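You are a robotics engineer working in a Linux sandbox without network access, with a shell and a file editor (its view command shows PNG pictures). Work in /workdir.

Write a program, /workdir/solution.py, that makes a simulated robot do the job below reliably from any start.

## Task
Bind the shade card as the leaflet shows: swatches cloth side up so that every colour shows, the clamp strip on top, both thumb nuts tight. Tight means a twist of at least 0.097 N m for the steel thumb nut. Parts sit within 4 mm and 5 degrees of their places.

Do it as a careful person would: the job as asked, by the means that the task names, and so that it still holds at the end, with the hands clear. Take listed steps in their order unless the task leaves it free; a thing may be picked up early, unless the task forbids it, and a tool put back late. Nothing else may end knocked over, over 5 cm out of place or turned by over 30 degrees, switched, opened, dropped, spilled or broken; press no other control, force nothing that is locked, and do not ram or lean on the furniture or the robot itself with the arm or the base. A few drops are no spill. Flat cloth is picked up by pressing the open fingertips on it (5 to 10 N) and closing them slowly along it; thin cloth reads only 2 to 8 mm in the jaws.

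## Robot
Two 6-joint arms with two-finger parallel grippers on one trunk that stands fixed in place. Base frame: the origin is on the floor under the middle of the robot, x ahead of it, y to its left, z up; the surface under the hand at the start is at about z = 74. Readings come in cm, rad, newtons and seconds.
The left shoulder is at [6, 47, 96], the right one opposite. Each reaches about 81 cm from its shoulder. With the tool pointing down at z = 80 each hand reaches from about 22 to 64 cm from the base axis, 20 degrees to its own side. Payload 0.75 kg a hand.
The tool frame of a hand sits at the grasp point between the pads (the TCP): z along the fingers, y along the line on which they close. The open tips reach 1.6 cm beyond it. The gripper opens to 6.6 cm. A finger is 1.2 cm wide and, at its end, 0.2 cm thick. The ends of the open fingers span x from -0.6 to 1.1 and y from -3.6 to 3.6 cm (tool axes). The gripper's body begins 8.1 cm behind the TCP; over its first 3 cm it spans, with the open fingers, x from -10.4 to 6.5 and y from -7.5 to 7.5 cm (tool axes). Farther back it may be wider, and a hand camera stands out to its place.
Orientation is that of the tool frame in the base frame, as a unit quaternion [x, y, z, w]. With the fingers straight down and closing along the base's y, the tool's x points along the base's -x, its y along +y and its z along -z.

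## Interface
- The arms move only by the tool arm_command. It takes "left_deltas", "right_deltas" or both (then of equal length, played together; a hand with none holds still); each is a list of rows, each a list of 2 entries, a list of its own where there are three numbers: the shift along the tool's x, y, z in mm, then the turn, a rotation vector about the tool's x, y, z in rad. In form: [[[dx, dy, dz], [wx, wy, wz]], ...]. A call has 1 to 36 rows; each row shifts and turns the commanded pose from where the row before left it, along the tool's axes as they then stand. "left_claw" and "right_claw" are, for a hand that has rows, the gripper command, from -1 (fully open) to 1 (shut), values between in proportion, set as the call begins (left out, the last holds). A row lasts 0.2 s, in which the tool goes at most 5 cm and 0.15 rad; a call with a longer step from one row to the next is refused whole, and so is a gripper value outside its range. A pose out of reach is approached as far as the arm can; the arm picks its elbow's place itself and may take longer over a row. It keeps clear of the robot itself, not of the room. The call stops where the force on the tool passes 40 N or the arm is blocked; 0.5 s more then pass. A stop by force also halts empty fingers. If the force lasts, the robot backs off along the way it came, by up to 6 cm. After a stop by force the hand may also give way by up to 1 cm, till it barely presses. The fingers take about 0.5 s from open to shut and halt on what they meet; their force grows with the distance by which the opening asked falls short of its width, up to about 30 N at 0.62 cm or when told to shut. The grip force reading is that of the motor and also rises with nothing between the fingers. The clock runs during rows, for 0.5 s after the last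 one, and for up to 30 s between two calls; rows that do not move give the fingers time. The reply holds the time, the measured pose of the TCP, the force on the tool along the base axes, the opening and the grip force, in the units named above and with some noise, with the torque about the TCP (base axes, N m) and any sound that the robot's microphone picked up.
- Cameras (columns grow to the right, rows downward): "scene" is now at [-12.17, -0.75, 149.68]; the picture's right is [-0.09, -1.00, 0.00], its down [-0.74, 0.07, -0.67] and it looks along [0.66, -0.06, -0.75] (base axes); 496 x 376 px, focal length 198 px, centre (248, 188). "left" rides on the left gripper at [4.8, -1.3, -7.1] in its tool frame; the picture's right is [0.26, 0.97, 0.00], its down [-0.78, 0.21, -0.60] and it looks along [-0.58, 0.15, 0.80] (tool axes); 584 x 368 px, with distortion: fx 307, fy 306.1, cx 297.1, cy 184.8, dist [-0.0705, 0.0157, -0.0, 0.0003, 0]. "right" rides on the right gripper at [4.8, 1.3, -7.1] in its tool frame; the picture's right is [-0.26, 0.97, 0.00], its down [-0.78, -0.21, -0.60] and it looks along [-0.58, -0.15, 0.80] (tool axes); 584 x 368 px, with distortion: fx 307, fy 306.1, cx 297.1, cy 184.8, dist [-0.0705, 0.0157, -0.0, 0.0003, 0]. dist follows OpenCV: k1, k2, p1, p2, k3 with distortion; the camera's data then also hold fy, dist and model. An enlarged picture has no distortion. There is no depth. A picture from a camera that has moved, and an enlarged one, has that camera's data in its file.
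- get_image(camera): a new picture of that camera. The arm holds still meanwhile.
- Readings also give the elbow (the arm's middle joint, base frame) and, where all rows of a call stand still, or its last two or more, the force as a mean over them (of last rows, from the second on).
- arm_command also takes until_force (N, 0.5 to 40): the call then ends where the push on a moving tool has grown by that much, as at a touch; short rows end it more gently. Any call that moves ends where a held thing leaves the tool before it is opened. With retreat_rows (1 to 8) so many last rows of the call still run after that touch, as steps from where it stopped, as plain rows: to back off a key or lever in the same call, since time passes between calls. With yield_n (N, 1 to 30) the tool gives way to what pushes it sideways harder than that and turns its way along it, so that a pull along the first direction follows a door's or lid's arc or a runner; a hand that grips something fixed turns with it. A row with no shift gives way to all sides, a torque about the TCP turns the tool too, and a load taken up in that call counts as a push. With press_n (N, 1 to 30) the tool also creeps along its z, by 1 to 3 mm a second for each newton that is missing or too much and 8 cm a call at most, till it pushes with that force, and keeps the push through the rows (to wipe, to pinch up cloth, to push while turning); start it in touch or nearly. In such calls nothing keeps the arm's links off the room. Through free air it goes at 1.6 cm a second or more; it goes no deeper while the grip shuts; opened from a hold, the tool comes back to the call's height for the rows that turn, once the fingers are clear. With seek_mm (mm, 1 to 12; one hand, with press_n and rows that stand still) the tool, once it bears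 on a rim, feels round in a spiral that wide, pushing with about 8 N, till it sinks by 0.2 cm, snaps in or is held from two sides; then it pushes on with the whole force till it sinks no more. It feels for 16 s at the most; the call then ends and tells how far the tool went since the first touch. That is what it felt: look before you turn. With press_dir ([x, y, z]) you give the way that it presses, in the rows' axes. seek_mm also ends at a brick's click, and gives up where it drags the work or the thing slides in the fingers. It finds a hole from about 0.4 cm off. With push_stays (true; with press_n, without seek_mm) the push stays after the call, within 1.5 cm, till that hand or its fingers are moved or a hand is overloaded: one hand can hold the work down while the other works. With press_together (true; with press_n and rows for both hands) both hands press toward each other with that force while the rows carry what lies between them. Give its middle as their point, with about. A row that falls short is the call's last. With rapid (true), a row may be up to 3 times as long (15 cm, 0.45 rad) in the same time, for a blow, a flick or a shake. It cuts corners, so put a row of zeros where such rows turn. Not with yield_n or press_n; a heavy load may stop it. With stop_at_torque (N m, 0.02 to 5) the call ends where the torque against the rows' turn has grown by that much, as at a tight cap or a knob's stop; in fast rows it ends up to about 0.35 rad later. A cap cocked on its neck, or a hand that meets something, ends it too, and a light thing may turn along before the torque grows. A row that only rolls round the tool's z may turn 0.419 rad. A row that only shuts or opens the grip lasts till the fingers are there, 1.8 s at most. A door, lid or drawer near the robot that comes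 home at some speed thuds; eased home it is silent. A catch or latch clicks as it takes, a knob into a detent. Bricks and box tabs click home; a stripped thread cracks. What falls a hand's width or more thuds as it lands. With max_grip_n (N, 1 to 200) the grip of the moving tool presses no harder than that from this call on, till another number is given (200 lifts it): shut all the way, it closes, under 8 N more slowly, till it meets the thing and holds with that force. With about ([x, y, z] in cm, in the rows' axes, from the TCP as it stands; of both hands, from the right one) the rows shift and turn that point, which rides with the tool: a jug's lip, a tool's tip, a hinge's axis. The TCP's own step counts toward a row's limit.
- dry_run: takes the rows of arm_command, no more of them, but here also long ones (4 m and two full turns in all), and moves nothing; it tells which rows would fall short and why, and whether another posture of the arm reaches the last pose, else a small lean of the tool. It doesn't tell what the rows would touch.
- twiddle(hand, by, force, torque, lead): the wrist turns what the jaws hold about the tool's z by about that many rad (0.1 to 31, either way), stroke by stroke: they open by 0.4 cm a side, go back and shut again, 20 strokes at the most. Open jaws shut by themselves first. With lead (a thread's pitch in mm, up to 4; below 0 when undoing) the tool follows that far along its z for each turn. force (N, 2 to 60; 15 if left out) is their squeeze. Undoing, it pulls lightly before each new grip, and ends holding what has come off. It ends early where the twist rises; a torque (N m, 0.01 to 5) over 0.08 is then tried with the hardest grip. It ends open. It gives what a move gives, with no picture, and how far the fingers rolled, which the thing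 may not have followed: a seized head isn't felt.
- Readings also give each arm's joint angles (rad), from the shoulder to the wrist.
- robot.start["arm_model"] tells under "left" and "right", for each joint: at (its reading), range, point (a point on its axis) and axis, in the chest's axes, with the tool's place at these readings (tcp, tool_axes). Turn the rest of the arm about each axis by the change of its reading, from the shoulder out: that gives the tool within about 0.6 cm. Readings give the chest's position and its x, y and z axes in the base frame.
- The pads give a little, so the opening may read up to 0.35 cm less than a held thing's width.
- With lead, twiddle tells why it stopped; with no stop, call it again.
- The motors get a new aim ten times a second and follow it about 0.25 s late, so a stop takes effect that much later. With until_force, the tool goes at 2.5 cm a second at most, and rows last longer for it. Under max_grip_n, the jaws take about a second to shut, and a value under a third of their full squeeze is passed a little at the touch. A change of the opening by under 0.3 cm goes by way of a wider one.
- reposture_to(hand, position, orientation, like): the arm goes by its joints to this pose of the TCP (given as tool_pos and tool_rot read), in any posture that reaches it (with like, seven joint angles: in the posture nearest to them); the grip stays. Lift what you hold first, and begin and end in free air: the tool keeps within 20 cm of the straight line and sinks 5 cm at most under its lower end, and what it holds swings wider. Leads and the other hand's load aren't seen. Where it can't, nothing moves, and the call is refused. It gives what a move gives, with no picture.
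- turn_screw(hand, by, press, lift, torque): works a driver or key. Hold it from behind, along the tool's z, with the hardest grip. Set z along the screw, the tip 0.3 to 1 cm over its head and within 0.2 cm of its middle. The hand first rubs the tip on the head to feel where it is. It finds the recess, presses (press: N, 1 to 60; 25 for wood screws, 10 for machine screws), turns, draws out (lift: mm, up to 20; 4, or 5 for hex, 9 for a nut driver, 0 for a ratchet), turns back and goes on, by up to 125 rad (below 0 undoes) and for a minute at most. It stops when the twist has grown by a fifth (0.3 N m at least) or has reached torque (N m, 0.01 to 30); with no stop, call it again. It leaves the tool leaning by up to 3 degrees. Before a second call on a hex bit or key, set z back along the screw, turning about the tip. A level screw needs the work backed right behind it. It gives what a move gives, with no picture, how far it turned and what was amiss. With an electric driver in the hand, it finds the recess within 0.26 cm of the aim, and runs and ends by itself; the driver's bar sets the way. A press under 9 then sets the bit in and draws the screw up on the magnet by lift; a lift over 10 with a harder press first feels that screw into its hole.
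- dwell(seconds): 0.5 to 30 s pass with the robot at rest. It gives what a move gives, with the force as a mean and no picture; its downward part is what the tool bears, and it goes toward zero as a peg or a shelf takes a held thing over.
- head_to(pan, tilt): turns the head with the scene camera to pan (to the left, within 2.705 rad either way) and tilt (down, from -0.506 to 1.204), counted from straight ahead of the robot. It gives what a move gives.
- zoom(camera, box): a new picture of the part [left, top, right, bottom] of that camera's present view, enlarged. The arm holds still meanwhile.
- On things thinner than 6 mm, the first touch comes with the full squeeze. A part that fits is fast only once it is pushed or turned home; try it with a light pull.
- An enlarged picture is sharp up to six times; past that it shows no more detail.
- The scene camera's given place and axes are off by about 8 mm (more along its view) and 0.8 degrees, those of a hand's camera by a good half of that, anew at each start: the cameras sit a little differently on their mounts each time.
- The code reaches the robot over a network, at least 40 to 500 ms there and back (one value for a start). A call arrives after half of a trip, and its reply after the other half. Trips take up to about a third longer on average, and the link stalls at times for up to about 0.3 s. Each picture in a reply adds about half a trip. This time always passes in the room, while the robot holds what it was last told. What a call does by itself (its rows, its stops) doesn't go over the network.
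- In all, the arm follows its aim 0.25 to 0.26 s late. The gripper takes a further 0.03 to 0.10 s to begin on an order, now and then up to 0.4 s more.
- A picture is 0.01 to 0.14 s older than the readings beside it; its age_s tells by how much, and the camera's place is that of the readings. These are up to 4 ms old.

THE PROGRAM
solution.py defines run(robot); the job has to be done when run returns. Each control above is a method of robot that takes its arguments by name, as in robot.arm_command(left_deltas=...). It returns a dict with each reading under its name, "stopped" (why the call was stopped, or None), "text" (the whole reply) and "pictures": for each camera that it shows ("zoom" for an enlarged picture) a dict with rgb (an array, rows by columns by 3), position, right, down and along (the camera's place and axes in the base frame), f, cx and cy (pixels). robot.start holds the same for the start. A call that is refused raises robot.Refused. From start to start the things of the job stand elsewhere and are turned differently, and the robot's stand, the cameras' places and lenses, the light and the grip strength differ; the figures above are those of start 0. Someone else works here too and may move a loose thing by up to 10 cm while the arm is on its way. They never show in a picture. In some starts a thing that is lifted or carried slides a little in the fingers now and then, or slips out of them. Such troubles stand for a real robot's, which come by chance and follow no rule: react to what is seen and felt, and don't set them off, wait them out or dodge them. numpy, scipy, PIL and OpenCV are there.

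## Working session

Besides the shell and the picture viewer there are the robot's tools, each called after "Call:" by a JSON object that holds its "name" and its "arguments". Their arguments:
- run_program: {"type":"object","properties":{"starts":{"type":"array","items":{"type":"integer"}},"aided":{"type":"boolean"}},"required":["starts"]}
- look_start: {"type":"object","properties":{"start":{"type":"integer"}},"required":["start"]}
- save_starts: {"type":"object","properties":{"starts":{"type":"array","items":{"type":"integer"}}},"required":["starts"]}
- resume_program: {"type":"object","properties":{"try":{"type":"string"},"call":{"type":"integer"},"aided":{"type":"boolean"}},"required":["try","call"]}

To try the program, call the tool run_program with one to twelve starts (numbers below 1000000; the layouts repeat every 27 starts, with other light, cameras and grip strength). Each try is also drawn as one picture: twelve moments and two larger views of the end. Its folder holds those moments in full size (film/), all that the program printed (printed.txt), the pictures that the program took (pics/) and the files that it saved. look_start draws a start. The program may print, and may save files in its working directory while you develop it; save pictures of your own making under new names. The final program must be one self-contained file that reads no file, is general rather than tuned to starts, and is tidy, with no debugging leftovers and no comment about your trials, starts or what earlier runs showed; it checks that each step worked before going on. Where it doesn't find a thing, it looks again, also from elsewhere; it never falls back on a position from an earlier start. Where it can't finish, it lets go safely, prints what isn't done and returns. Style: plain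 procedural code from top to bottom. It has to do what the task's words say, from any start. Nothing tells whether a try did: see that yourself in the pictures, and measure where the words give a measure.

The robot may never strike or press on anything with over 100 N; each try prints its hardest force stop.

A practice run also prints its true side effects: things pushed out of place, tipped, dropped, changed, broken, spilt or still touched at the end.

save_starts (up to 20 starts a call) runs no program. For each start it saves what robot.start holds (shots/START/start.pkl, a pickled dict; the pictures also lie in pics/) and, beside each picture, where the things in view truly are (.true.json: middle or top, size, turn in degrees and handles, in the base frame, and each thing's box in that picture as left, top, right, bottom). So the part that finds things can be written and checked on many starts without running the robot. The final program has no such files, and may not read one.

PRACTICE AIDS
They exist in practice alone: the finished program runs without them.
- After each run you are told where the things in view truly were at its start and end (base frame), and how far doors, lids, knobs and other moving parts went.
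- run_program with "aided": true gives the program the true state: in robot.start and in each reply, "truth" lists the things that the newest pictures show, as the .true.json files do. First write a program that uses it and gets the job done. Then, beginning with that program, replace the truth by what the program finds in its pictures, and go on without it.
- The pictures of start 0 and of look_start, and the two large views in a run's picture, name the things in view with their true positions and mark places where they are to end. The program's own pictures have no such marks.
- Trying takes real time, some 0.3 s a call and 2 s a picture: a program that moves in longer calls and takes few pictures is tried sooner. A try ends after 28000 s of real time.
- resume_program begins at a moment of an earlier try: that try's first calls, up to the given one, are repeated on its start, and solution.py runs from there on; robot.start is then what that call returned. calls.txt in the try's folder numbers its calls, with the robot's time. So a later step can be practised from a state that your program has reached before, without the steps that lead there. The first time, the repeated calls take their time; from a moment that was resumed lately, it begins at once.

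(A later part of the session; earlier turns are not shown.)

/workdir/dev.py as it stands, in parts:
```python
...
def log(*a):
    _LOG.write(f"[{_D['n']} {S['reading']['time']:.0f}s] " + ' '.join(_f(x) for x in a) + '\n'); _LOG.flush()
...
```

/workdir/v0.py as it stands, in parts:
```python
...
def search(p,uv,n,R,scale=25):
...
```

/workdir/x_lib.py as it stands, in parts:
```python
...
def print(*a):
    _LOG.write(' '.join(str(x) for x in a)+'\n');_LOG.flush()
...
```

Call:
{"name": "run_program", "arguments": {"starts": [241,203,144,161,119,236], "aided": true}}

```text
start 241: the program ran to its end; ended at 175 s after 67 calls; force stops 0; side effects: none; picture: runs/040_start241/film.png
truly, at the start (base frame, cm): shade card base middle [50.0, 4.3, 77.3], turned -105.0 degrees; blue swatch middle [54.4, -19.7, 76.6], turned -90.0 degrees; red swatch middle [54.5, 19.8, 76.6], turned -90.0 degrees; green swatch middle [52.6, 39.8, 76.6], turned -90.0 degrees; yellow swatch middle [51.4, -9.2, 76.6], turned -90.0 degrees; grey swatch middle [50.5, 29.8, 76.6], turned -90.0 degrees; clamp strip middle [58.4, -30.7, 76.6], turned -90.0 degrees; steel thumb nut middle [59.2, -25.4, 75.9], turned 168.0 degrees; steel thumb nut middle [53.2, -32.8, 75.9], turned -180.0 degrees; swatch board middle [54.5, 5.3, 75.2], turned -90.0 degrees; pink face towel middle [44.4, -52.6, 76.3], its own corners [[52.6, -52.9, 75.7], [50.3, -60.5, 74.7], [46.8, -62.8, 75.8], [36.8, -45.2, 81.9]], 38% lying open
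truly, at the end (base frame, cm): shade card base middle [27.6, -4.5, 76.1], turned -165.0 degrees; blue swatch middle [54.4, -19.7, 76.6], turned -90.0 degrees; red swatch middle [54.5, 19.8, 76.6], turned -90.0 degrees; green swatch middle [52.6, 39.8, 76.6], turned -90.0 degrees; yellow swatch middle [51.4, -9.2, 76.6], turned -90.0 degrees; grey swatch middle [50.5, 29.8, 76.6], turned -90.0 degrees; clamp strip middle [58.4, -30.7, 76.6], turned -90.0 degrees; steel thumb nut middle [59.2, -25.4, 75.9], turned 168.0 degrees; steel thumb nut middle [53.2, -32.8, 75.9], turned -180.0 degrees; pink face towel middle [44.4, -52.6, 76.3], its own corners [[52.6, -52.9, 75.7], [50.3, -60.5, 74.7], [46.8, -62.8, 75.8], [36.8, -45.2, 81.9]], 38% lying open; towel basket middle [54.5, -53.6, 77.0], turned -90.0 degrees; green face towel middle [63.2, -53.9, 76.9], its own corners [[57.7, -46.2, 75.7], [62.2, -53.4, 74.7], [71.9, -62.7, 79.5], [63.5, -44.5, 76.9]], 29% lying open

start 203: the program ran to its end; ended at 248 s after 85 calls; force stops 0; side effects: none; picture: runs/040_start203/film.png
truly, at the start (base frame, cm): shade card base middle [46.2, 2.7, 77.3], turned -92.0 degrees; blue swatch middle [55.0, -22.0, 76.6], turned -90.0 degrees; red swatch middle [55.0, 17.5, 76.6], turned -90.0 degrees; green swatch middle [53.0, 37.5, 76.6], turned -90.0 degrees; yellow swatch middle [52.0, -11.5, 76.6], turned -90.0 degrees; grey swatch middle [51.0, 27.5, 76.6], turned -90.0 degrees; clamp strip middle [59.0, -33.0, 76.6], turned -90.0 degrees; steel thumb nut middle [59.5, -28.0, 75.9], turned -99.0 degrees; steel thumb nut middle [58.2, -5.1, 75.9], turned -4.0 degrees; swatch board middle [55.0, 3.0, 75.2], turned -90.0 degrees
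truly, at the end (base frame, cm): shade card base middle [26.8, -3.4, 76.1], turned -167.0 degrees; blue swatch middle [55.0, -22.0, 76.6], turned -90.0 degrees; red swatch middle [55.0, 17.5, 76.6], turned -90.0 degrees; green swatch middle [53.0, 37.5, 76.6], turned -90.0 degrees; yellow swatch middle [52.0, -11.5, 76.6], turned -90.0 degrees; grey swatch middle [51.0, 27.5, 76.6], turned -90.0 degrees; clamp strip middle [59.0, -33.0, 76.6], turned -90.0 degrees; steel thumb nut middle [59.6, -28.0, 75.9], turned -99.0 degrees; steel thumb nut middle [53.9, -29.8, 75.9], turned -74.0 degrees; pink face towel middle [44.4, -52.6, 76.3], its own corners [[52.6, -52.9, 75.7], [50.3, -60.6, 74.7], [46.8, -62.8, 75.8], [36.8, -45.2, 81.9]], 38% lying open; towel basket middle [54.5, -53.7, 77.0], turned -90.0 degrees; green face towel middle [63.2, -54.0, 76.9], its own corners [[57.7, -46.2, 75.7], [62.2, -53.4, 74.7], [71.9, -62.7, 79.5], [63.5, -44.5, 76.9]], 29% lying open

start 144: the program ran to its end; ended at 182 s after 66 calls; force stops 0; side effects: none; picture: runs/040_start144/film.png
truly, at the start (base frame, cm): shade card base middle [38.2, -2.2, 77.3], turned -103.0 degrees; blue swatch middle [54.9, -25.2, 76.6], turned -89.0 degrees; red swatch middle [54.5, 14.3, 76.6], turned -89.0 degrees; green swatch middle [52.3, 34.3, 76.6], turned -89.0 degrees; yellow swatch middle [51.8, -14.7, 76.6], turned -89.0 degrees; grey swatch middle [50.4, 24.2, 76.6], turned -89.0 degrees; clamp strip middle [59.0, -36.2, 76.6], turned -89.0 degrees; steel thumb nut middle [39.4, -13.8, 75.9], turned 180.0 degrees; steel thumb nut middle [43.3, -31.2, 75.9], turned -117.0 degrees; swatch board middle [54.6, -0.2, 75.2], turned -89.0 degrees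; pink face towel middle [44.4, -57.6, 76.3], its own corners [[52.6, -57.9, 75.7], [50.3, -65.5, 74.7], [46.9, -67.7, 75.8], [36.8, -50.1, 81.9]], 38% lying open; towel basket middle [54.5, -58.6, 77.0], turned -90.0 degrees; green face towel middle [63.2, -58.9, 76.9], its own corners [[57.7, -51.1, 75.7], [62.2, -58.4, 74.7], [71.9, -67.7, 79.5], [63.5, -49.5, 76.9]], 29% lying open
truly, at the end (base frame, cm): shade card base middle [26.6, -2.1, 76.1], turned -174.0 degrees; blue swatch middle [54.9, -25.2, 76.6], turned -89.0 degrees; red swatch middle [54.5, 14.3, 76.6], turned -89.0 degrees; green swatch middle [52.3, 34.3, 76.6], turned -89.0 degrees; yellow swatch middle [51.8, -14.7, 76.6], turned -89.0 degrees; grey swatch middle [50.4, 24.2, 76.6], turned -89.0 degrees; clamp strip middle [59.0, -36.2, 76.6], turned -89.0 degrees; steel thumb nut middle [34.9, -25.7, 74.7], turned 31.0 degrees; steel thumb nut middle [43.3, -31.2, 75.9], turned -117.0 degrees; pink face towel middle [44.4, -57.6, 76.3], its own corners [[52.6, -57.9, 75.7], [50.3, -65.5, 74.7], [46.9, -67.7, 75.8], [36.8, -50.1, 81.9]], 38% lying open; towel basket middle [54.5, -58.6, 77.0], turned -90.0 degrees; green face towel middle [63.2, -58.9, 76.9], its own corners [[57.7, -51.1, 75.7], [62.2, -58.4, 74.7], [71.9, -67.7, 79.5], [63.5, -49.5, 76.9]], 29% lying open

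start 161: the program ran to its end; ended at 346 s after 111 calls; force stops 0; side effects: none; picture: runs/040_start161/film.png
truly, at the start (base frame, cm): shade card base middle [46.1, 4.2, 77.3], turned -93.0 degrees; blue swatch middle [52.4, -18.7, 76.6], turned -92.0 degrees; red swatch middle [53.6, 20.8, 76.6], turned -92.0 degrees; green swatch middle [52.2, 40.8, 76.6], turned -92.0 degrees; yellow swatch middle [49.7, -8.1, 76.6], turned -92.0 degrees; grey swatch middle [49.9, 30.9, 76.6], turned -92.0 degrees; clamp strip middle [56.0, -29.8, 76.6], turned -92.0 degrees; steel thumb nut middle [49.3, -31.1, 75.9], turned 126.0 degrees; steel thumb nut middle [45.7, -37.1, 75.9], turned -144.0 degrees; pink face towel middle [44.4, -52.6, 76.3], its own corners [[52.6, -52.9, 75.7], [50.3, -60.5, 74.7], [46.9, -62.7, 75.8], [36.8, -45.1, 81.9]], 38% lying open; towel basket middle [54.5, -53.6, 77.0], turned -90.0 degrees; swatch board middle [53.1, 6.3, 75.2], turned -92.0 degrees; green face towel middle [63.2, -53.9, 76.9], its own corners [[57.7, -46.1, 75.7], [62.2, -53.4, 74.7], [71.9, -62.7, 79.5], [63.5, -44.5, 76.9]], 29% lying open
truly, at the end (base frame, cm): shade card base middle [26.4, -4.1, 76.1], turned -166.0 degrees; blue swatch middle [56.8, -19.2, 76.6], turned -89.0 degrees; red swatch middle [56.5, 20.3, 76.6], turned -89.0 degrees; green swatch middle [54.2, 40.2, 76.6], turned -89.0 degrees; yellow swatch middle [53.8, -8.7, 76.6], turned -89.0 degrees; grey swatch middle [52.4, 30.2, 76.6], turned -89.0 degrees; clamp strip middle [60.9, -30.1, 76.6], turned -90.0 degrees; steel thumb nut middle [54.3, -31.7, 75.9], turned 128.0 degrees; steel thumb nut middle [51.0, -37.9, 75.9], turned -142.0 degrees; pink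 face towel middle [44.4, -52.6, 76.3], its own corners [[52.6, -52.9, 75.7], [50.3, -60.5, 74.7], [46.9, -62.7, 75.8], [36.8, -45.2, 81.9]], 38% lying open; towel basket middle [54.5, -53.6, 77.0], turned -90.0 degrees; green face towel middle [63.2, -54.0, 76.9], its own corners [[57.7, -46.2, 75.7], [62.2, -53.4, 74.7], [71.9, -62.7, 79.5], [63.5, -44.5, 76.9]], 29% lying open

start 119: the program ran to its end; ended at 195 s after 67 calls; force stops 0; side effects: none; picture: runs/040_start119/film.png
truly, at the start (base frame, cm): shade card base middle [46.4, 3.1, 77.3], turned -91.0 degrees; blue swatch middle [54.2, -21.2, 76.6], turned -90.0 degrees; red swatch middle [54.0, 18.3, 76.6], turned -90.0 degrees; green swatch middle [51.9, 38.3, 76.6], turned -90.0 degrees; yellow swatch middle [51.1, -10.7, 76.6], turned -90.0 degrees; grey swatch middle [50.0, 28.3, 76.6], turned -90.0 degrees; clamp strip middle [58.2, -32.2, 76.6], turned -90.0 degrees; steel thumb nut middle [55.2, -26.2, 75.9], turned 170.0 degrees; steel thumb nut middle [67.6, -31.7, 75.9], turned 57.0 degrees; pink face towel middle [44.4, -52.6, 76.3], its own corners [[52.6, -52.9, 75.7], [50.3, -60.5, 74.7], [46.9, -62.7, 75.8], [36.8, -45.1, 81.9]], 38% lying open; swatch board middle [54.1, 3.8, 75.2], turned -90.0 degrees; towel basket middle [54.5, -53.6, 77.0], turned -90.0 degrees; green face towel middle [63.2, -53.9, 76.9], its own corners [[57.7, -46.1, 75.7], [62.2, -53.4, 74.7], [71.9, -62.7, 79.5], [63.5, -44.5, 76.9]], 29% lying open
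truly, at the end (base frame, cm): shade card base middle [26.5, -2.9, 76.1], turned -165.0 degrees; blue swatch middle [54.2, -21.2, 76.6], turned -90.0 degrees; red swatch middle [54.0, 18.3, 76.6], turned -90.0 degrees; green swatch middle [51.9, 38.3, 76.6], turned -90.0 degrees; yellow swatch middle [51.1, -10.7, 76.6], turned -90.0 degrees; grey swatch middle [50.0, 28.3, 76.6], turned -90.0 degrees; clamp strip middle [58.2, -32.2, 76.6], turned -90.0 degrees; steel thumb nut middle [55.2, -26.2, 75.9], turned 170.0 degrees; steel thumb nut middle [67.6, -31.7, 75.9], turned 57.0 degrees; pink face towel middle [44.4, -52.6, 76.3], its own corners [[52.6, -52.9, 75.7], [50.3, -60.5, 74.7], [46.9, -62.7, 75.8], [36.8, -45.1, 81.9]], 38% lying open; towel basket middle [54.5, -53.6, 77.0], turned -90.0 degrees; green face towel middle [63.2, -53.9, 76.9], its own corners [[57.7, -46.1, 75.7], [62.2, -53.4, 74.7], [71.9, -62.7, 79.5], [63.5, -44.5, 76.9]], 29% lying open

start 236: the program ran to its end; ended at 548 s after 159 calls; force stops 0; side effects: none; picture: runs/040_start236/film.png
truly, at the start (base frame, cm): shade card base middle [45.2, -3.4, 77.3], turned -90.0 degrees; blue swatch middle [50.8, -24.0, 76.6], turned -92.0 degrees; red swatch middle [52.1, 15.4, 76.6], turned -92.0 degrees; green swatch middle [50.8, 35.5, 76.6], turned -92.0 degrees; yellow swatch middle [48.1, -13.4, 76.6], turned -92.0 degrees; grey swatch middle [48.5, 25.6, 76.6], turned -92.0 degrees; clamp strip middle [54.4, -35.2, 76.6], turned -92.0 degrees; steel thumb nut middle [60.9, -35.8, 75.9], turned -76.0 degrees; steel thumb nut middle [60.6, -17.9, 75.9], turned -115.0 degrees; swatch board middle [51.6, 1.0, 75.2], turned -92.0 degrees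; pink face towel middle [44.4, -57.6, 76.3], its own corners [[52.6, -57.9, 75.7], [50.3, -65.5, 74.7], [46.8, -67.8, 75.8], [36.8, -50.2, 81.9]], 38% lying open; towel basket middle [54.5, -58.6, 77.0], turned -90.0 degrees; shade card leaflet middle [81.8, 3.4, 87.3], turned -88.0 degrees
truly, at the end (base frame, cm): shade card base middle [28.2, 3.2, 76.7], turned -17.0 degrees; blue swatch middle [50.8, -24.0, 76.6], turned -92.0 degrees; red swatch middle [52.1, 15.4, 76.6], turned -92.0 degrees; green swatch middle [50.8, 35.5, 76.6], turned -92.0 degrees; yellow swatch middle [48.1, -13.4, 76.6], turned -92.0 degrees; clamp strip middle [54.4, -35.2, 76.6], turned -92.0 degrees; steel thumb nut middle [60.9, -35.8, 75.9], turned -76.0 degrees; steel thumb nut middle [60.6, -17.9, 75.9], turned -115.0 degrees; swatch board middle [51.6, 0.9, 75.2], turned -92.0 degrees; pink face towel middle [44.4, -57.6, 76.3], its own corners [[52.6, -57.9, 75.7], [50.3, -65.5, 74.7], [46.8, -67.8, 75.8], [36.8, -50.2, 81.9]], 38% lying open; towel basket middle [54.5, -58.6, 77.0], turned -90.0 degrees; green face towel middle [63.2, -58.9, 76.9], its own corners [[57.7, -51.2, 75.7], [62.2, -58.4, 74.7], [71.9, -67.7, 79.5], [63.5, -49.5, 76.9]], 29% lying open
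```

```bash
cd /workdir && for s in 241 161 236; do echo == $s; grep -E "\] (lead|push|base \[|moved base|STOP|Trace|.*Error|.*cannot)" runs/040_start$s/log.txt | sed -E 's/ +/ /g; s/ err .*//' | cut -c1-150 | head -42; done
```

```text
== 241
[33 76s] base [58.34 1.66 76.4 ] h-15.0 t0.0
[37 86s] base [57.76 1.81 76.4 ] h-14.7 t0.0
[37 86s] lead 0.56 left [58.22 3.83 78.73] h125.3 t148.0 14 of 40 [46.6 3.58 76.7 ] h-14.7 t0.0
[41 103s] moved base [47.26 5.63 79.23] cmd- [ 0.3 -0.51 1.56] F [0.7, -0.1, -2.9] w 0.48 28.70
[46 113s] base [46.99 3.58 76.4 ] h-11.9 t0.0
[46 113s] lead 0.31 left [47.42 5.51 78.74] h128.1 t162.0 28 of 28 [ 30.08 -11.05 75.5 ] h-73.9 t0.0
[51 137s] moved base [ 32.27 -10.67 78.26] cmd- [ 0.03 -0.51 1.8 ] F [2.2, -2.7, -2.1] w 0.48 29.00
[56 146s] base [ 30.62 -11.28 75.2 ] h-69.2 t0.0
[56 146s] lead 0.31 left [ 32.49 -10.6 77.54] h90.9 t162.0 7 of 7 [ 29.06 -13. 75.38] h-75.5 t0.0
[60 159s] moved base [ 31.23 -12.4 77.55] cmd- [ 0.07 -0.81 2.46] F [8.2, -15.4, 0.0] w 0.48 29.10
[65 168s] base [ 29.26 -12.76 75.2 ] h-74.4 t0.0
== 161
[33 76s] base [54.93 3.66 76.4 ] h-4.0 t0.0
[37 89s] base [54.34 3.87 76.4 ] h-3.1 t0.0
[37 89s] lead 0.56 left [54.19 1.95 78.73] h116.9 t148.0 14 of 40 [43.8 4.87 76.7 ] h-7.1 t0.0
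[41 109s] moved base [43.66 2.59 79.55] cmd- [ 0.33 -0.08 1.21] F [8.3, -7.1, -1.8] w 0.45 32.80
[46 118s] base [44.26 4.74 77.11] h-12.9 t5.5
[46 118s] lead 0.31 left [43.6 2.76 79.4 ] h105.4 t159.5 35 of 35 [ 27.96 -10.09 75.5 ] h-78.0 t0.0
[51 146s] moved base [ 26.66 -10.49 78.02] cmd- [-0.42 -0.67 1.96] F [-3.3, 6.1, -5.1] w 0.45 32.60
[56 154s] base [28.91 -9.69 75.2 ] h-69.3 t0.0
[56 154s] lead 0.56 left [30.75 -8.89 77.53] h110.7 t148.0 23 of 23 [ 28.07 -11.22 75.5 ] h-78.1 t0.0
[61 178s] moved base [ 30.08 -10.87 77.68] cmd- [ 0.25 -0.5 2.18] F [6.7, -11.7, -3.9] w 0.00 28.30
[66 188s] base [27.98 -9.83 75.2 ] h-69.6 t0.0
[69 202s] base [ 27.98 -10.08 75.2 ] h-69.4 t0.0
[69 202s] lead 0.00 right [29.78 -9.19 77.5 ] h-69.4 t180.0 30 of 30 [ 28.12 -11.19 75.5 ] h-78.6 t0.0
[74 228s] moved base [ 30.04 -10.86 77.54] cmd- [0.34 0.76 1.39] F [1.0, -0.4, -3.5] w 0.47 33.50
[79 238s] base [ 28.2 -11.78 75.2 ] h-73.0 t0.0
[79 238s] lead 0.00 right [ 26.23 -12.17 77.5 ] h-73.0 t180.0 27 of 27 [ 28.19 -10.11 75.5 ] h-77.5 t0.0
[84 263s] moved base [ 26.45 -10.52 77.59] cmd- [0.04 0.68 1.25] F [0.7, -2.6, 2.7] w 0.45 32.80
[89 273s] base [27.84 -9.38 75.2 ] h-42.4 t0.0
[89 273s] lead 0.00 right [29.04 -7.76 77.5 ] h-42.4 t180.0 30 of 55 [43.55 -7.38 76.7 ] h-28.3 t0.0
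[94 298s] moved base [44.12 -4.81 78.99] cmd- [ 0.65 -0.23 1.88] F [-7.4, -4.1, -2.3] w 0.48 32.90
[99 306s] base [43.68 -6.73 77.06] h-20.7 t5.2
[99 306s] lead 0.00 right [42.58 -8.52 79.27] h-20.7 t174.8 31 of 31 [ 27.97 -12.17 75.5 ] h-80.5 t0.0
[104 332s] moved base [ 26.29 -12.68 77.9 ] cmd- [-0.03 0.86 0.85] F [0.5, -7.0, 6.5] w 0.47 33.20
[109 342s] base [ 28.2 -12.34 75.2 ] h-76.0 t0.0
== 236
[33 85s] base [54.15 -2.95 76.4 ] h0.0 t0.0
[37 99s] base [53.8 -2.95 76.4 ] h0.3 t0.0
[37 99s] lead 0.56 left [53.74 -0.87 78.73] h120.3 t148.0 14 of 38 [46.71 -0.04 76.7 ] h16.3 t0.0
[41 119s] moved base [46.98 2.64 79.34] cmd- [-0.44 -1.23 1.58] F [3.3, 3.5, -1.0] w 0.47 30.00
[46 130s] base [47.83 0.88 76.4 ] h21.0 t0.0
[46 130s] lead 0.31 left [48.56 -1.02 78.74] h121.0 t162.0 26 of 26 [30.06 11.5 76.1 ] h75.6 t0.0
[51 156s] moved base [32.71 10.9 79.09] cmd- [-0.38 -0.42 0.43] F [6.2, -3.5, 7.5] w 0.47 29.50
[56 166s] base [30.83 11.51 75.98] h73.2 t4.7
[56 166s] push 0.31 left [32.11 -6.73 77.16] h73.2 t162.0 10 of 10 [30.96 11.47 75.2 ] h76.1 t0.0
[60 185s] moved base [33.05 -6.45 76.91] cmd- [ 0.47 -0.88 2.27] F [-4.6, 9.1, -1.3] w 0.29 0.10
[63 192s] base [30.85 11.63 75.98] h73.1 t4.7
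[63 192s] push 0.31 left [32.1 -6.61 77.16] h73.1 t162.0 10 of 10 [30.98 11.6 75.2 ] h76.1 t0.0
[66 207s] moved base [33.11 -6.41 77.06] cmd- [ 0.42 -0.8 2.12] F [4.7, -7.8, -1.9] w 0.40 0.10
[69 215s] base [30.82 11.6 75.98] h73.2 t4.7
[69 215s] push 0.31 left [32.1 -6.64 77.16] h73.2 t162.0 10 of 10 [30.96 11.56 75.2 ] h76.1 t0.0
[72 230s] moved base [33.07 -6.41 76.88] cmd- [ 0.44 -0.83 2.3 ] F [1.2, -2.4, -2.8] w 0.32 0.10
[75 237s] base [30.82 11.64 75.98] h73.2 t4.7
[75 237s] push 0.31 left [32.1 -6.6 77.16] h73.2 t162.0 10 of 10 [30.95 11.61 75.2 ] h76.1 t0.0
[78 252s] moved base [33.1 -6.29 77.12] cmd- [ 0.4 -0.9 2.05] F [-5.2, 8.7, 0.2] w 0.29 0.00
[81 259s] base [30.8 11.61 75.98] h73.2 t4.7
[81 259s] push 0.31 left [32.09 -6.63 77.16] h73.2 t162.0 10 of 10 [30.93 11.57 75.2 ] h76.1 t0.0
[84 274s] moved base [33.06 -6.3 77.02] cmd- [ 0.42 -0.93 2.16] F [3.6, -5.3, -1.1] w 0.29 0.10
[87 282s] base [30.77 11.57 75.98] h73.2 t4.7
[87 282s] push 0.31 left [32.06 -6.67 77.16] h73.2 t162.0 10 of 10 [30.91 11.54 75.2 ] h76.1 t0.0
[90 296s] moved base [32.97 -6.32 77.24] cmd- [ 0.49 -0.95 1.94] F [4.5, -7.1, -1.7] w 0.32 0.10
[93 304s] base [30.77 11.62 75.98] h73.1 t4.7
[93 304s] push 0.31 left [32.03 -6.62 77.16] h73.1 t162.0 10 of 10 [30.91 11.58 75.2 ] h76.1 t0.0
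[96 318s] moved base [32.89 -6.26 77.05] cmd- [ 0.56 -0.96 2.12] F [-2.0, 2.7, -2.5] w 0.25 0.00
[99 326s] base [30.85 11.65 75.98] h73.1 t4.7
[99 326s] push 0.31 left [32.12 -6.6 77.16] h73.1 t162.0 10 of 10 [30.99 11.61 75.2 ] h76.1 t0.0
[102 341s] moved base [33.06 -6.31 77.25] cmd- [ 0.47 -0.88 1.92] F [3.7, -4.2, -0.1] w 0.22 0.00
[105 348s] base [30.83 11.61 75.98] h73.2 t4.7
[105 348s] push 0.31 left [32.12 -6.63 77.16] h73.2 t162.0 10 of 10 [30.97 11.57 75.2 ] h76.1 t0.0
[108 363s] moved base [32.86 -6.43 77.08] cmd- [ 0.65 -0.8 2.1 ] F [-0.1, -0.5, -1.4] w 0.32 0.10
[111 371s] base [30.84 11.65 75.98] h73.2 t4.7
[111 371s] push 0.31 left [32.13 -6.59 77.16] h73.2 t162.0 10 of 10 [30.97 11.62 75.2 ] h76.1 t0.0
[114 385s] moved base [33.04 -6.2 76.96] cmd- [ 0.47 -0.98 2.21] F [0.6, 0.7, -1.4] w 0.32 0.00
[117 393s] base [30.81 11.62 75.98] h73.2 t4.7
[117 393s] push 0.31 left [32.09 -6.62 77.16] h73.2 t162.0 10 of 10 [30.95 11.58 75.2 ] h76.1 t0.0
[120 407s] moved base [32.87 -6.12 76.93] cmd- [ 0.62 -1.1 2.25] F [3.4, -4.9, -0.9] w 0.40 0.00
[123 415s] base [30.82 11.66 75.98] h73.3 t4.7
[123 415s] push 0.31 left [32.12 -6.58 77.16] h73.3 t162.0 10 of 10 [30.95 11.63 75.2 ] h76.1 t0.0
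```

```bash
cd /workdir && sed -n 136,290p src/p2_arm.py
```

```text
        S["trim"][hand] += 0.3 * np.clip(motor_angles(hand, T) - read_angles(hand), -0.01, 0.01)


def grip(hand, width, force=200):
    """Set the fingers' opening; 0 shuts them with the given force. Returns the opening that they reach."""
    send(hand, [S["command"][hand]] * (5 if width == 0 else 3), width=width, max_grip_n=force)
    return opening(hand)


def reposture(hand, T):
    """Go to T by the joints, after which the commanded pose is known exactly."""
    q = motor_angles(hand, T).clip(JOINT_LOW, JOINT_HIGH)
    command = forward(hand, q)
    try:
        call("reposture_to", hand=hand, position=command[:3, 3].tolist(),
             orientation=Rotation.from_matrix(command[:3, :3]).as_quat().tolist(), like=np.insert(q, 2, 0).tolist())
        S["adrift"].discard(hand)
    except S["robot"].Refused:
        command = forward(hand, read_angles(hand))
        S["adrift"].add(hand)
    S["command"][hand], S["trim"][hand] = command, np.zeros(6)


def parked(hand):
    """A pose beside the work, out of the scene camera's way."""
    return level(30, -42 * SIDE[hand], TABLE_Z + 21, -SIDE[hand] * 20 * DEG) @ leaning(0)


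def backed_off(T, distance):
    """The tool pose T, drawn back along the hand camera's line of sight."""
    return T @ shift(0.47 * distance, 0, -0.88 * distance)


# ---------------------------------------------------------------- keeping clear

def ground(points):
    return np.where(inside(S["things"]["board"], BOARD_BOX, points), BOARD_Z, TABLE_Z)


def obstacles(ignore=()):
    """What stands on the table, as frames with a box whose top lies at the frame's origin."""
    boxes = [(shift(z=PLATFORM_Z), (-50, PLATFORM_X + 1, -70, 70))]
    for name, T in S["things"].items():
        if name == "board":
            boxes += [(T, BOARD_BOX)] + [(T @ shift(*peg), square(POST_R)) for peg in PEGS]
        elif name == "base":
            tops = np.cumsum([0] + [THICK[card] for card in S["stack"]])
            boxes += [(T @ shift(z=top), box_of(part)) for part, top in zip([name] + S["stack"], tops)]
            boxes += [(post_top(T, side), square(NUT_R)) for side in (-1, 1) if name not in ignore]
        elif name in NUTS and name not in ignore:
            boxes.append((shift(*T[:2, 3], T[2, 3] + NUT_R), square(NUT_R)))
        elif name not in ignore:
            boxes.append((T, box_of(name)))
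    return boxes + S["rests"]


def skyline(points, margin, ignore=()):
    """The height of the highest thing within margin of each point."""
    cell = np.clip(points[..., :2] - ROOM[::2], 0, np.subtract(S["clutter"].shape[::-1], 1)).round().astype(int)
    height = np.where(S["clutter"][cell[..., 1], cell[..., 0]], CLUTTER_Z, TABLE_Z)
    for T, box in obstacles(ignore):
        under = points * (1, 1, 0) + (0, 0, T[2, 3])
        height = np.maximum(height, T[2, 3] * inside(T, grown(box, margin), under))
    return height


def hand_points(width):
    """Points on the fingers, at that opening, and points on the gripper's body, in the tool's frame."""
    fingers = [(x, side * (width / 2 + out), TIP - up) for up in (0, 0.5, 1, 1.6, 2.4, 3.5, 5, 7)
               for x in (-0.2 - 0.36 * up, 0.3, 0.82 + 0.2 * up) for out in (0, 0.2 + 0.45 * up) for side in (-1, 1)]
    body = [(x, y, -8.1) for x in (-10.4, -6, -2, 2, 6.5) for y in (-7.5, -3.7, 0, 3.7, 7.5)]
    body += [(x, side * y, z) for x, y, z in ((-11, 3, -12), (-2, 10, -13), (2, 10, -13)) for side in (-1, 1)]
    return np.array(fingers), np.array(body)


def tightness(T, width, ignore):
    """0 where the hand has plenty of room at T, up to 1 where it barely fits, and far more the deeper it strikes."""
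    fingers, body = (apply(T, points) for points in hand_points(width))
    if (body[:, 2] - skyline(body, 1.5)).min() < 0.8:
        return 100
    depths = np.array([skyline(fingers, margin, ignore) - fingers[:, 2] for margin in (0.9, 0.6, 0.3, 0.05)])
    return (depths.max(1) / 0.2).clip(0, 1) @ (0.15, 0.25, 0.6, 4) + 0.4 * (depths[-1] > 0.2).sum()


def choose(options, width, ignore, extra=lambda T: 0):
    """The best of some options (cost, hand, tool pose, ...) that the arm can reach and that has room, or None.

    A pose costs more for each time that the hand has missed its hold there. The option comes with its whole cost.
    """
    best = None
    for cost, hand, T, *rest in sorted(options, key=lambda option: option[0]):
        limit = best[0] if best else 20
        if cost >= limit:
            break
        room = joint_room(hand, [shift(z=5) @ T, T @ shift(z=-3.5), T])[-1]
        if room > 0:
            cost += sum(norm(to_vector(inv(T) @ missed) * (1, 1, 1, 4, 4, 4)) < 1.5 for missed in S["missed"]) * 0.7
            cost += max(0.12 - room, 0) + extra(T)
            cost += cost < limit and tightness(T, width, ignore)
            best = (cost, hand, T, *rest) if cost < limit else best
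    return best


def overhead(poses, points):
    """The poses raised to one height, which leaves 3 cm under some points of the tool's frame all the way."""
    placed = np.array([apply(T, points) for T in poses])
    height = (skyline(placed, 2) - placed[..., 2] + np.array(poses)[:, 2, 3:]).max() + 3
    return [shift(z=max(height - T[2, 3], 0)) @ T for T in poses]


def long_way_round(hand, A, B, way):
    """Poses from A to B with one more turn about the vertical, made where the arm can lean the tool to all sides."""
    poses = []
    for part in np.linspace(0, 1, 54):
        T = between(A, B, part)
        out = (T[:3, 3] - S["shoulder"][hand]) * (1, 1, 0)
        nearer = out * (46 / norm(out) - 1) * np.sin(np.pi * part) ** 0.9
        poses.append(pose(rot_z(way * 2 * np.pi * part) @ T[:3, :3], T[:3, 3] + nearer))
    return poses


def travel(hand, T, load=(), **options):
    """Go to T over all that stands between. A load, given by points in the tool's frame, is carried level."""
    points = np.vstack([*hand_points(OPEN), np.reshape(load, (-1, 3))])
    if hand in S["adrift"]:  # after a stop: lift clear, if need be away from the robot, and take up a known posture
        for ahead in (0, 4, 9):
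            if not glide(hand, shift(ahead, 0, 2) @ overhead([tool(hand)], points)[0], rest=0):
                break
        reposture(hand, tool(hand))
    first, last = read_angles(hand), motor_angles(hand, T)
    count = int((abs(last - first) / (0.05, 0.05, 0.07, 0.11, 0.11, 0.12)).max()) + 2
    ways = [[tool(hand)] + straight(tool(hand), T, 2.2)] + [long_way_round(hand, tool(hand), T, way) for way in (-1, 1)]
    for poses in ways * bool(len(load)) + [[true_pose(hand, q) for q in np.linspace(first, last, count)]]:
        across = overhead(poses, points)
        if joint_room(hand, across)[-1] > 0:
            break
    return follow(hand, straight(tool(hand), across[0], 1.5) + across + straight(across[-1], T, 1.5), **options)


def park(hand):
    if norm(tool(hand)[:3, 3] - parked(hand)[:3, 3]) > 6:
        travel(hand, parked(hand), rest=0)


def use(hand):
    """Make way for one hand by parking the other."""
    park("left" if hand == "right" else "right")


def outward(hand, point):
    return np.arctan2(*(point[:2] - S["shoulder"][hand][:2])[::-1])


def nearest_hand(point):
    return min(HANDS, key=lambda hand: norm(point[:2] - S["shoulder"][hand][:2]))
```

```bash
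cd /workdir && cat > t29.py <<'EOF'
# where the tail ends after the big swing: planned vs seen
import glob,re,sys,numpy as np
num=r'\[ *(-?[\d.]+) +(-?[\d.]+) +(-?[\d.]+) *\] h(-?[\d.]+) t(-?[\d.]+)'
tail=lambda m:float(m[0])-19.8*np.cos(np.radians(float(m[3])))
for d in sorted(sum((glob.glob(f'runs/{p}_start*/log.txt') for p in sys.argv[1:]),[])):
    o=[];plan=None;last=None
    for l in open(d):
        if 'take blue' in l:break
        if re.search(r'\] (lead|push) ',l):plan=(l.split('] ')[1][0],re.findall(num,l)[-1])
        elif '] base [' in l:
            last=re.findall(num,l)[0]
            if plan:o.append(f"{plan[0]}{tail(plan[1]):.0f}>{tail(last):.0f}" if float(plan[1][0])<37 else 'l');plan=None
    s=int(d.split('start')[1].split('/')[0])
    if o:print(f"{s}({s%27}) {' '.join(o)} @{float(last[0]):.0f},h{float(last[3]):.0f}",end=' | ')
EOF
python t29.py 028 029 030 031 034 035 037; echo; echo; python t29.py 040
```

```text
108(0) l l l25>32 @30,h-96 | 109(1) l l l25>32 @29,h-100 | 112(4) l42>46 l43>33 p26>31 @29,h-95 | 116(8) l46>35 p27>31 @29,h-95 | 118(10) l48>40 p30>34 @30,h-103 | 119(11) l l26>32 @30,h-96 | 123(15) l l l24>30 @30,h-90 | 124(16) l l24>30 @29,h-91 | 126(18) l50>51 p29>33 @33,h-90 | 129(21) l l l l28>34 @30,h-101 | 132(24) l46>45 l44>34 p27>31 @30,h-93 | 133(25) l l24>30 @29,h-92 | 137(2) l l l30>33 @31,h98 | 138(3) l l l38>40 p30>34 @30,h103 | 140(5) l l28>33 @29,h-101 | 141(6) l34>34 p24>30 @30,h91 | 142(7) l49>49 p28>33 @32,h92 | 144(9) l24>34 @28,h-108 | 147(12) l43>37 p29>34 p29>33 @29,h-102 | 148(13) p27>32 l32>32 @28,h100 | 153(18) l50>51 p29>33 @28,h-105 | 154(19) l34>31 @28,h-99 | 158(23) l38>35 p30>35 @31,h102 | 161(26) l l24>30 @29,h-92 | 140(5) l l27>33 @30,h-98 | 142(7) l49>49 p29>33 @32,h92 | 149(14) l l25>34 @30,h-102 | 152(17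) l48>47 p27>32 @31,h-92 | 155(20) l l25>29 @31,h85 | 157(22) l l l29>33 @30,h-100 | 169(7) l49>48 p29>33 @32,h92 | 175(13) p27>32 l31>31 @30,h92 | 112(4) l42>46 l43>33 p26>31 @29,h-95 | 137(2) l l l30>33 @30,h97 | 140(5) l l28>33 @30,h-98 | 149(14) l l25>33 @30,h-99 | 201(12) l42>37 p30>33 @28,h-104 | 202(13) p28>32 l32>32 @29,h99 | 203(14) l l l33>34 @30,h-100 | 204(15) l l l26>34 @30,h-101 | 205(16) l l l27>31 @31,h-91 | 206(17) l48>48 p28>35 p26>32 @31,h-91 | 217(1) l l l25>33 @29,h-100 | 219(3) l l l34>36 p30>34 @27,h112 | 221(5) l l28>33 @30,h-98 | 223(7) l49>49 p29>33 @32,h92 | 229(13) p27>32 l32>32 @28,h101 | 231(15) l l l l27>30 @31,h-89 | 232(16) l l24>31 @28,h-97 | 233(17) l48>48 p27>32 @32,h-91 | 246(3) l l l l34>33 @30,h100 | 249(6) l35>35 p24>31 l31>31 @30,h92 | 137(2) l l l31>33 @31,h98 | 219(3) l l l34>35 @28,h111 | 231(15) l l l25>34 @31,h-100 | 234(18) l50>51 p28>33 @29,h-102 | 235(19) l34>31 @28,h-99 | 241(25) l l25>32 l31>33 @30,h-98 | 243(0) l l l l26>31 @30,h-93 | 244(1) l l l24>32 @30,h-96 | 

119(11) l l26>24 l24>24 @29,h-74 | 144(9) l24>26 @28,h-84 | 161(26) l l24>22 l24>21 l24>22 l24>13 l l25>23 @28,h-76 | 203(14) l l24>23 l24>24 @28,h-77 | 236(20) l l25>25 p26>25 p26>25 p26>25 p26>25 p26>25 p26>25 p26>25 p26>25 p26>25 p26>25 p26>25 p26>25 p26>25 p26>25 p26>25 p26>25 p26>25 @31,h73 | 241(25) l l25>24 l24>24 @29,h-74 | 
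```

```bash
cd /workdir && cat > t30.py <<'EOF'
import glob,re,sys,numpy as np
num=r'\[ *(-?[\d.]+) +(-?[\d.]+) +(-?[\d.]+) *\] h(-?[\d.]+) t(-?[\d.]+)'
for d in sorted(sum((glob.glob(f'runs/{p}_start*/log.txt') for p in sys.argv[1:]),[])):
    last=None;pend=None;Y=None
    for l in open(d):
        if 'take blue' in l:break
        if '] yellow [' in l:Y=np.array(re.findall(num,l)[0],float)
        if re.search(r'\] lead ',l):
            g,e=[np.array(m,float) for m in re.findall(num,l)];h=np.radians(last[3])
            side=np.sign((g[:2]-last[:2])@(-np.sin(h),np.cos(h)))
            if abs(last[3])<45 and abs(e[3])>35 and last[0]>40:pend=f"{d[5:-8]} {'outer' if side*e[3]<0 else 'INNER'} {l.split()[4]} from {last[0]:.1f},{last[1]:.1f} h{last[3]:.0f} plan {e[0]:.0f},{e[1]:.0f} h{e[3]:.0f} gap {np.hypot(*(e[:2]-19.8*np.array([np.cos(np.radians(e[3])),np.sin(np.radians(e[3]))])-Y[:2]-(-9.2,2.9)))-23:.1f}"
        elif '] base [' in l:
            last=np.array(re.findall(num,l)[0],float)
            if pend:print(pend,f'got h{last[3]:.0f} t{last[4]:.0f}');pend=None
EOF
python t30.py 028 029 030 031 034 035 037 040
```

```text
028_start108 outer left from 45.6,1.3 h-18 plan 30,-11 h-75 gap 4.7 got h-96 t0
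028_start109 INNER left from 47.0,2.4 h-8 plan 29,-10 h-80 gap 5.2 got h-100 t0
028_start119 INNER left from 45.5,3.7 h-10 plan 29,-12 h-80 gap 2.5 got h-96 t0
028_start123 INNER left from 46.9,1.3 h-17 plan 29,-10 h-77 gap 5.6 got h-90 t0
028_start124 INNER left from 49.9,6.8 h1 plan 29,-10 h-77 gap 3.1 got h-91 t0
028_start129 outer left from 46.9,2.5 h-19 plan 30,-11 h-83 gap 3.2 got h-101 t0
028_start133 INNER left from 48.7,3.2 h-8 plan 29,-12 h-77 gap 2.8 got h-92 t0
029_start137 outer left from 48.4,1.1 h29 plan 30,11 h91 gap -7.3 got h98 t0
029_start138 outer left from 54.7,2.9 h36 plan 45,8 h67 gap -14.0 got h68 t0
029_start140 INNER right from 49.2,1.5 h-24 plan 29,-8 h-87 gap 3.7 got h-101 t0
029_start144 INNER right from 47.0,-4.2 h-12 plan 28,-10 h-78 gap 8.3 got h-108 t0
029_start161 INNER left from 47.5,1.6 h-19 plan 28,-10 h-79 gap 1.9 got h-92 t0
030_start140 INNER right from 48.9,1.8 h-23 plan 30,-8 h-83 gap 4.1 got h-98 t0
030_start149 outer left from 44.9,2.7 h-14 plan 29,-11 h-78 gap 4.2 got h-102 t0
030_start155 outer left from 47.9,0.9 h21 plan 30,11 h76 gap -5.1 got h85 t0
030_start157 INNER left from 47.3,3.0 h-20 plan 30,-10 h-86 gap 2.8 got h-100 t0
031_start137 outer left from 48.3,1.0 h28 plan 30,11 h89 gap -6.6 got h97 t0
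031_start140 INNER right from 49.1,1.7 h-24 plan 30,-8 h-84 gap 3.8 got h-98 t0
031_start149 outer left from 44.9,2.7 h-14 plan 29,-11 h-78 gap 4.2 got h-99 t0
031_start203 INNER left from 47.3,-0.2 h-9 plan 38,-12 h-50 gap 0.9 got h-73 t7
031_start204 outer left from 45.8,1.2 h-20 plan 30,-11 h-77 gap 4.2 got h-101 t0
031_start205 INNER left from 44.7,3.4 h-27 plan 30,-8 h-82 gap 2.5 got h-91 t0
034_start217 INNER left from 48.1,0.2 h-12 plan 29,-10 h-77 gap 5.3 got h-100 t0
034_start219 outer left from 54.8,2.5 h34 plan 46,7 h61 gap -12.8 got h63 t0
034_start221 INNER right from 49.2,1.7 h-24 plan 30,-8 h-84 gap 3.8 got h-98 t0
034_start231 INNER left from 43.7,-0.3 h-34 plan 30,-10 h-82 gap 3.8 got h-89 t0
034_start232 INNER left from 49.8,7.0 h3 plan 28,-12 h-80 gap 2.1 got h-97 t0
034_start246 outer left from 60.8,5.0 h31 plan 50,1 h35 gap -10.7 got h35 t0
034_start246 outer left from 51.2,1.7 h35 plan 42,7 h66 gap -9.9 got h70 t8
035_start137 INNER left from 48.2,0.9 h29 plan 30,11 h92 gap -7.7 got h98 t0
035_start219 outer left from 55.2,2.8 h34 plan 46,7 h62 gap -13.3 got h63 t0
035_start231 outer left from 47.2,1.5 h-17 plan 30,-11 h-76 gap 4.3 got h-100 t0
037_start241 INNER left from 47.4,3.9 h-4 plan 33,-13 h-67 gap 1.5 got h-81 t6
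037_start243 INNER left from 46.8,0.7 h-17 plan 30,-12 h-79 gap 3.6 got h-93 t0
037_start244 outer left from 46.2,1.1 h-18 plan 30,-11 h-74 gap 4.9 got h-96 t0
040_start119 outer left from 45.7,3.9 h-13 plan 30,-11 h-77 gap 2.9 got h-72 t0
040_start144 INNER right from 47.0,-4.4 h-12 plan 28,-10 h-77 gap 8.4 got h-84 t0
040_start161 INNER left from 44.3,4.7 h-13 plan 28,-10 h-78 gap 2.2 got h-69 t0
040_start161 INNER right from 43.7,-6.7 h-21 plan 28,-12 h-80 gap 0.4 got h-76 t0
040_start203 INNER left from 46.7,-0.2 h-13 plan 28,-10 h-80 gap 5.3 got h-75 t0
040_start236 outer left from 47.8,0.9 h21 plan 30,12 h76 gap -5.0 got h73 t5
040_start241 outer left from 47.0,3.6 h-12 plan 30,-11 h-74 gap 3.0 got h-69 t0
```

```bash
cd /workdir && grep -E "^\[(79|84|89|94|99) " runs/040_start161/log.txt | sed -E 's/ +/ /g' | cut -c1-170; grep -n -A48 "^def locate_base" src/*.py | cut -d- -f3- | cut -c1-140; grep -n -A40 "^def see_base" src/*.py | cut -d- -f3- | cut -c1-140
```

```text
[79 238s] base candidate [ 28.2 -11.78 75.2 ] h-72.6 t0.0 True 0.80 [ 0.13 -0.06 0.01 -0. 0.01 -0.37]
[79 238s] see_base right 0.76
[79 238s] base [ 28.2 -11.78 75.2 ] h-73.0 t0.0 err [-0.1 -0.16 0. -0. 0.01 0.04]
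[79 238s] lead 0.00 right [ 26.23 -12.17 77.5 ] h-73.0 t180.0 27 of 27 [ 28.19 -10.11 75.5 ] h-77.5 t0.0
[84 263s] moved base [ 26.45 -10.52 77.59] cmd- [0.04 0.68 1.25] F [0.7, -2.6, 2.7] w 0.45 32.80
[89 273s] base candidate [27.84 -9.38 75.2 ] h-50.5 t0.0 True 0.85 [ 0.04 0.04 0.01 -0. 0.01 8.15]
[89 273s] see_base right 0.83
[89 273s] base [27.84 -9.38 75.2 ] h-42.4 t0.0 err [-0.22 -0.32 0. -0. 0.01 -0.35]
[89 273s] lead 0.00 right [29.04 -7.76 77.5 ] h-42.4 t180.0 30 of 55 [43.55 -7.38 76.7 ] h-28.3 t0.0
[94 298s] moved base [44.12 -4.81 78.99] cmd- [ 0.65 -0.23 1.88] F [-7.4, -4.1, -2.3] w 0.48 32.90
[99 306s] base candidate [43.35 -6.56 76.4 ] h-19.5 t0.0 True 0.61 [ 0.33 -0.07 0. 0. -0.01 -1.11]
[99 306s] base candidate [43.68 -6.73 77.06] h-19.6 t5.3 True 0.91 [-0.05 -0.06 0. -0. 0.02 -1.1 ]
[99 306s] see_base right 0.89
[99 306s] base [43.68 -6.73 77.06] h-20.7 t5.2 err [-0.03 -0.24 1.86 1.65 -4.97 -0.63]
[99 306s] lead 0.00 right [42.58 -8.52 79.27] h-20.7 t174.8 31 of 31 [ 27.97 -12.17 75.5 ] h-80.5 t0.0
src/p3_vision.py:338:def locate_base(picture, near, radius, turn):
    """The pose of the base, within radius and turn of a pose, and the share of its outline that agrees."""
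    found, top = [], shift(z=stack_height())
    for T in resting_poses(match_near(picture, "base", near @ shift(z=-0.4), radius, turn)[1]):
        T = match_near(picture, "base", T, 1.5, 4 * DEG)[1]
        rough = fit_outline(picture, T, 1)[0]
        if S["stack"]:
            score, T = match_near(picture, S["stack"][-1], rough @ top, 1, 0)
            plain = score > 0.3
        else:
            contrast, T = match_threads(picture, T, 2)
            plain = contrast > 0.12
        T = T @ inv(top) if plain else rough
        outline, agreement = fit_outline(picture, T, 0.7)
        agreement *= 1 if plain else 0.33  # something may be lying on it
        log("base candidate", T, plain, agreement, to_vector(inv(T) @ outline))  #D
        found.append((pose(outline[:3, :3], T[:3, 3]), agreement - 0.3 * norm((outline - T)[:2, 3])))
    return max(found, key=lambda fit: fit[1])


def locate_tip(picture, top, radius):
    """Slide the top of a post level, to where its flat tip, its chamfer and its flanks show. Returns score and pose."""
    eye = apply(inv(top), picture["pose"][:3, 3])
    aside = POST_R * np.array([-eye[1], eye[0], 0]) / norm(eye[:2])
    flanks = [line_edge(s * aside - (0, 0, CHAMFER), s * aside - (0, 0, 0.8), s * aside, 8) for s in (-1, 1)]
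    rim = round_edge((0, 0, -CHAMFER), POST_R, 1, 48)
    far_rim = rim[rim[:, :2] @ eye[:2] < 0]
    if "strip" in S["stack"]:  # against the strip, the outline shows by its colour alone, whatever the steel mirrors
        even = dict(picture, soft=128 * (picture["soft"] + 10) / (picture["soft"].mean(2, keepdims=True) + 10))
        return outline_match(even, top, [far_rim, np.vstack(flanks)], radius, 60)
    flat = round_edge((0, 0, 0), POST_R - CHAMFER, 1, 40)
    return outline_match(picture, top, [np.vstack([flat] + flanks), far_rim], radius, 60)


def locate_posts(picture, base, radius):
    """The pose of the base from its posts' tips or their nuts, whose spacing tells how far away they are; or None."""
    scores, tops = zip(*(outline_match(picture, nut_seat(base, side), face_edges(), radius, 60) if side in S["tight"]
                         else locate_tip(picture, post_top(base, side), radius) for side in (-1, 1)))
    eye = picture["pose"][:3, 3]
    a, b = (np.array([*top[:2, 3], base[2, 3] + POST_HEIGHT]) for top in tops)
    middle = eye + ((a + b) / 2 - eye) * 2 * HOLE_Y / norm(b - a)
    found = level(*middle, np.arctan2(a[0] - b[0], b[1] - a[1])) @ shift(z=-POST_HEIGHT)
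    log("tips", np.array(scores), to_vector(inv(base) @ found))  #D
    agrees = abs(found[2, 3] - base[2, 3]) < 0.8 and abs(heading_of(inv(base) @ found)) < 12 * DEG
    return found if agrees and min(scores) > 0.2 else None


# ---------------------------------------------------------------- calibration

src/p4_survey.py:117:def see_base(hand):
    """Find the base exactly, from straight above. Returns its pose."""
    for needed in (0.35, 0.35, 0.15):
        near = S["things"]["base"]
        hover(hand, apply(near, (-1, 0, 0)), 12)
        T, agreement = locate_base(photo(hand), near, 5, 24 * DEG)
        log("see_base", hand, agreement)  #D
        check("base", T)  #D
        if agreement > needed:
            S["things"]["base"], S["base seen by"] = T, hand
            return T
        find_base()
    give_up("the hand camera does not show the base")


def calibrate(hand):
    """Look at the nearest cards in several postures, to learn the camera's mount and the joints' offsets."""
    names = [name for name in ORDER if name in S["landmarks"]]
    names = sorted(names, key=lambda name: norm(S["landmarks"][name][:2] - S["shoulder"][hand][:2]))[:3]
    middle = np.mean([S["landmarks"][name][:2] for name in names], axis=0)
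    pictures = []
    for spin, lean, distance in ((-30, 28, 14), (-90, 18, 13), (180, 0, 13), (180, 18, 22), (90, 18, 13)):
        T = level(*middle, REST_Z, outward(hand, middle)) @ shift(-4) @ leaning(lean * DEG)
        travel(hand, backed_off(T @ level(0, 0, 0, -SIDE[hand] * spin * DEG), distance), width=OPEN)
        pictures.append(photo(hand))
    park(hand)
    fits = sorted((fit_mount(picture) for picture in pictures), key=lambda fit: -fit[0])[:3]
    if fits[0][0] < 0.6:
        give_up(f"the {hand} camera does not show the fingers")
    S["mount"][hand] = fits[0][1] @ from_vector(np.median([to_vector(inv(fits[0][1]) @ M) for _, M in fits], axis=0))
    balance([place_camera(pictures[0])])
    for picture in pictures:
        place_camera(picture)
        for name in names:
            near = landmark(name)
            if share_shown(picture, name, near) > 0.6:
                T, agreement, information = locate(picture, name, near, 4, 12 * DEG, [1, 1, 1, 0.1, 0.1, 0.2])
                log("cal", hand, name, agreement, to_vector(inv(near) @ T))  #D
                if agreement > 0.7:
                    note_sighting(picture, name, near[2, 3], T, information)
        adjust()
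```

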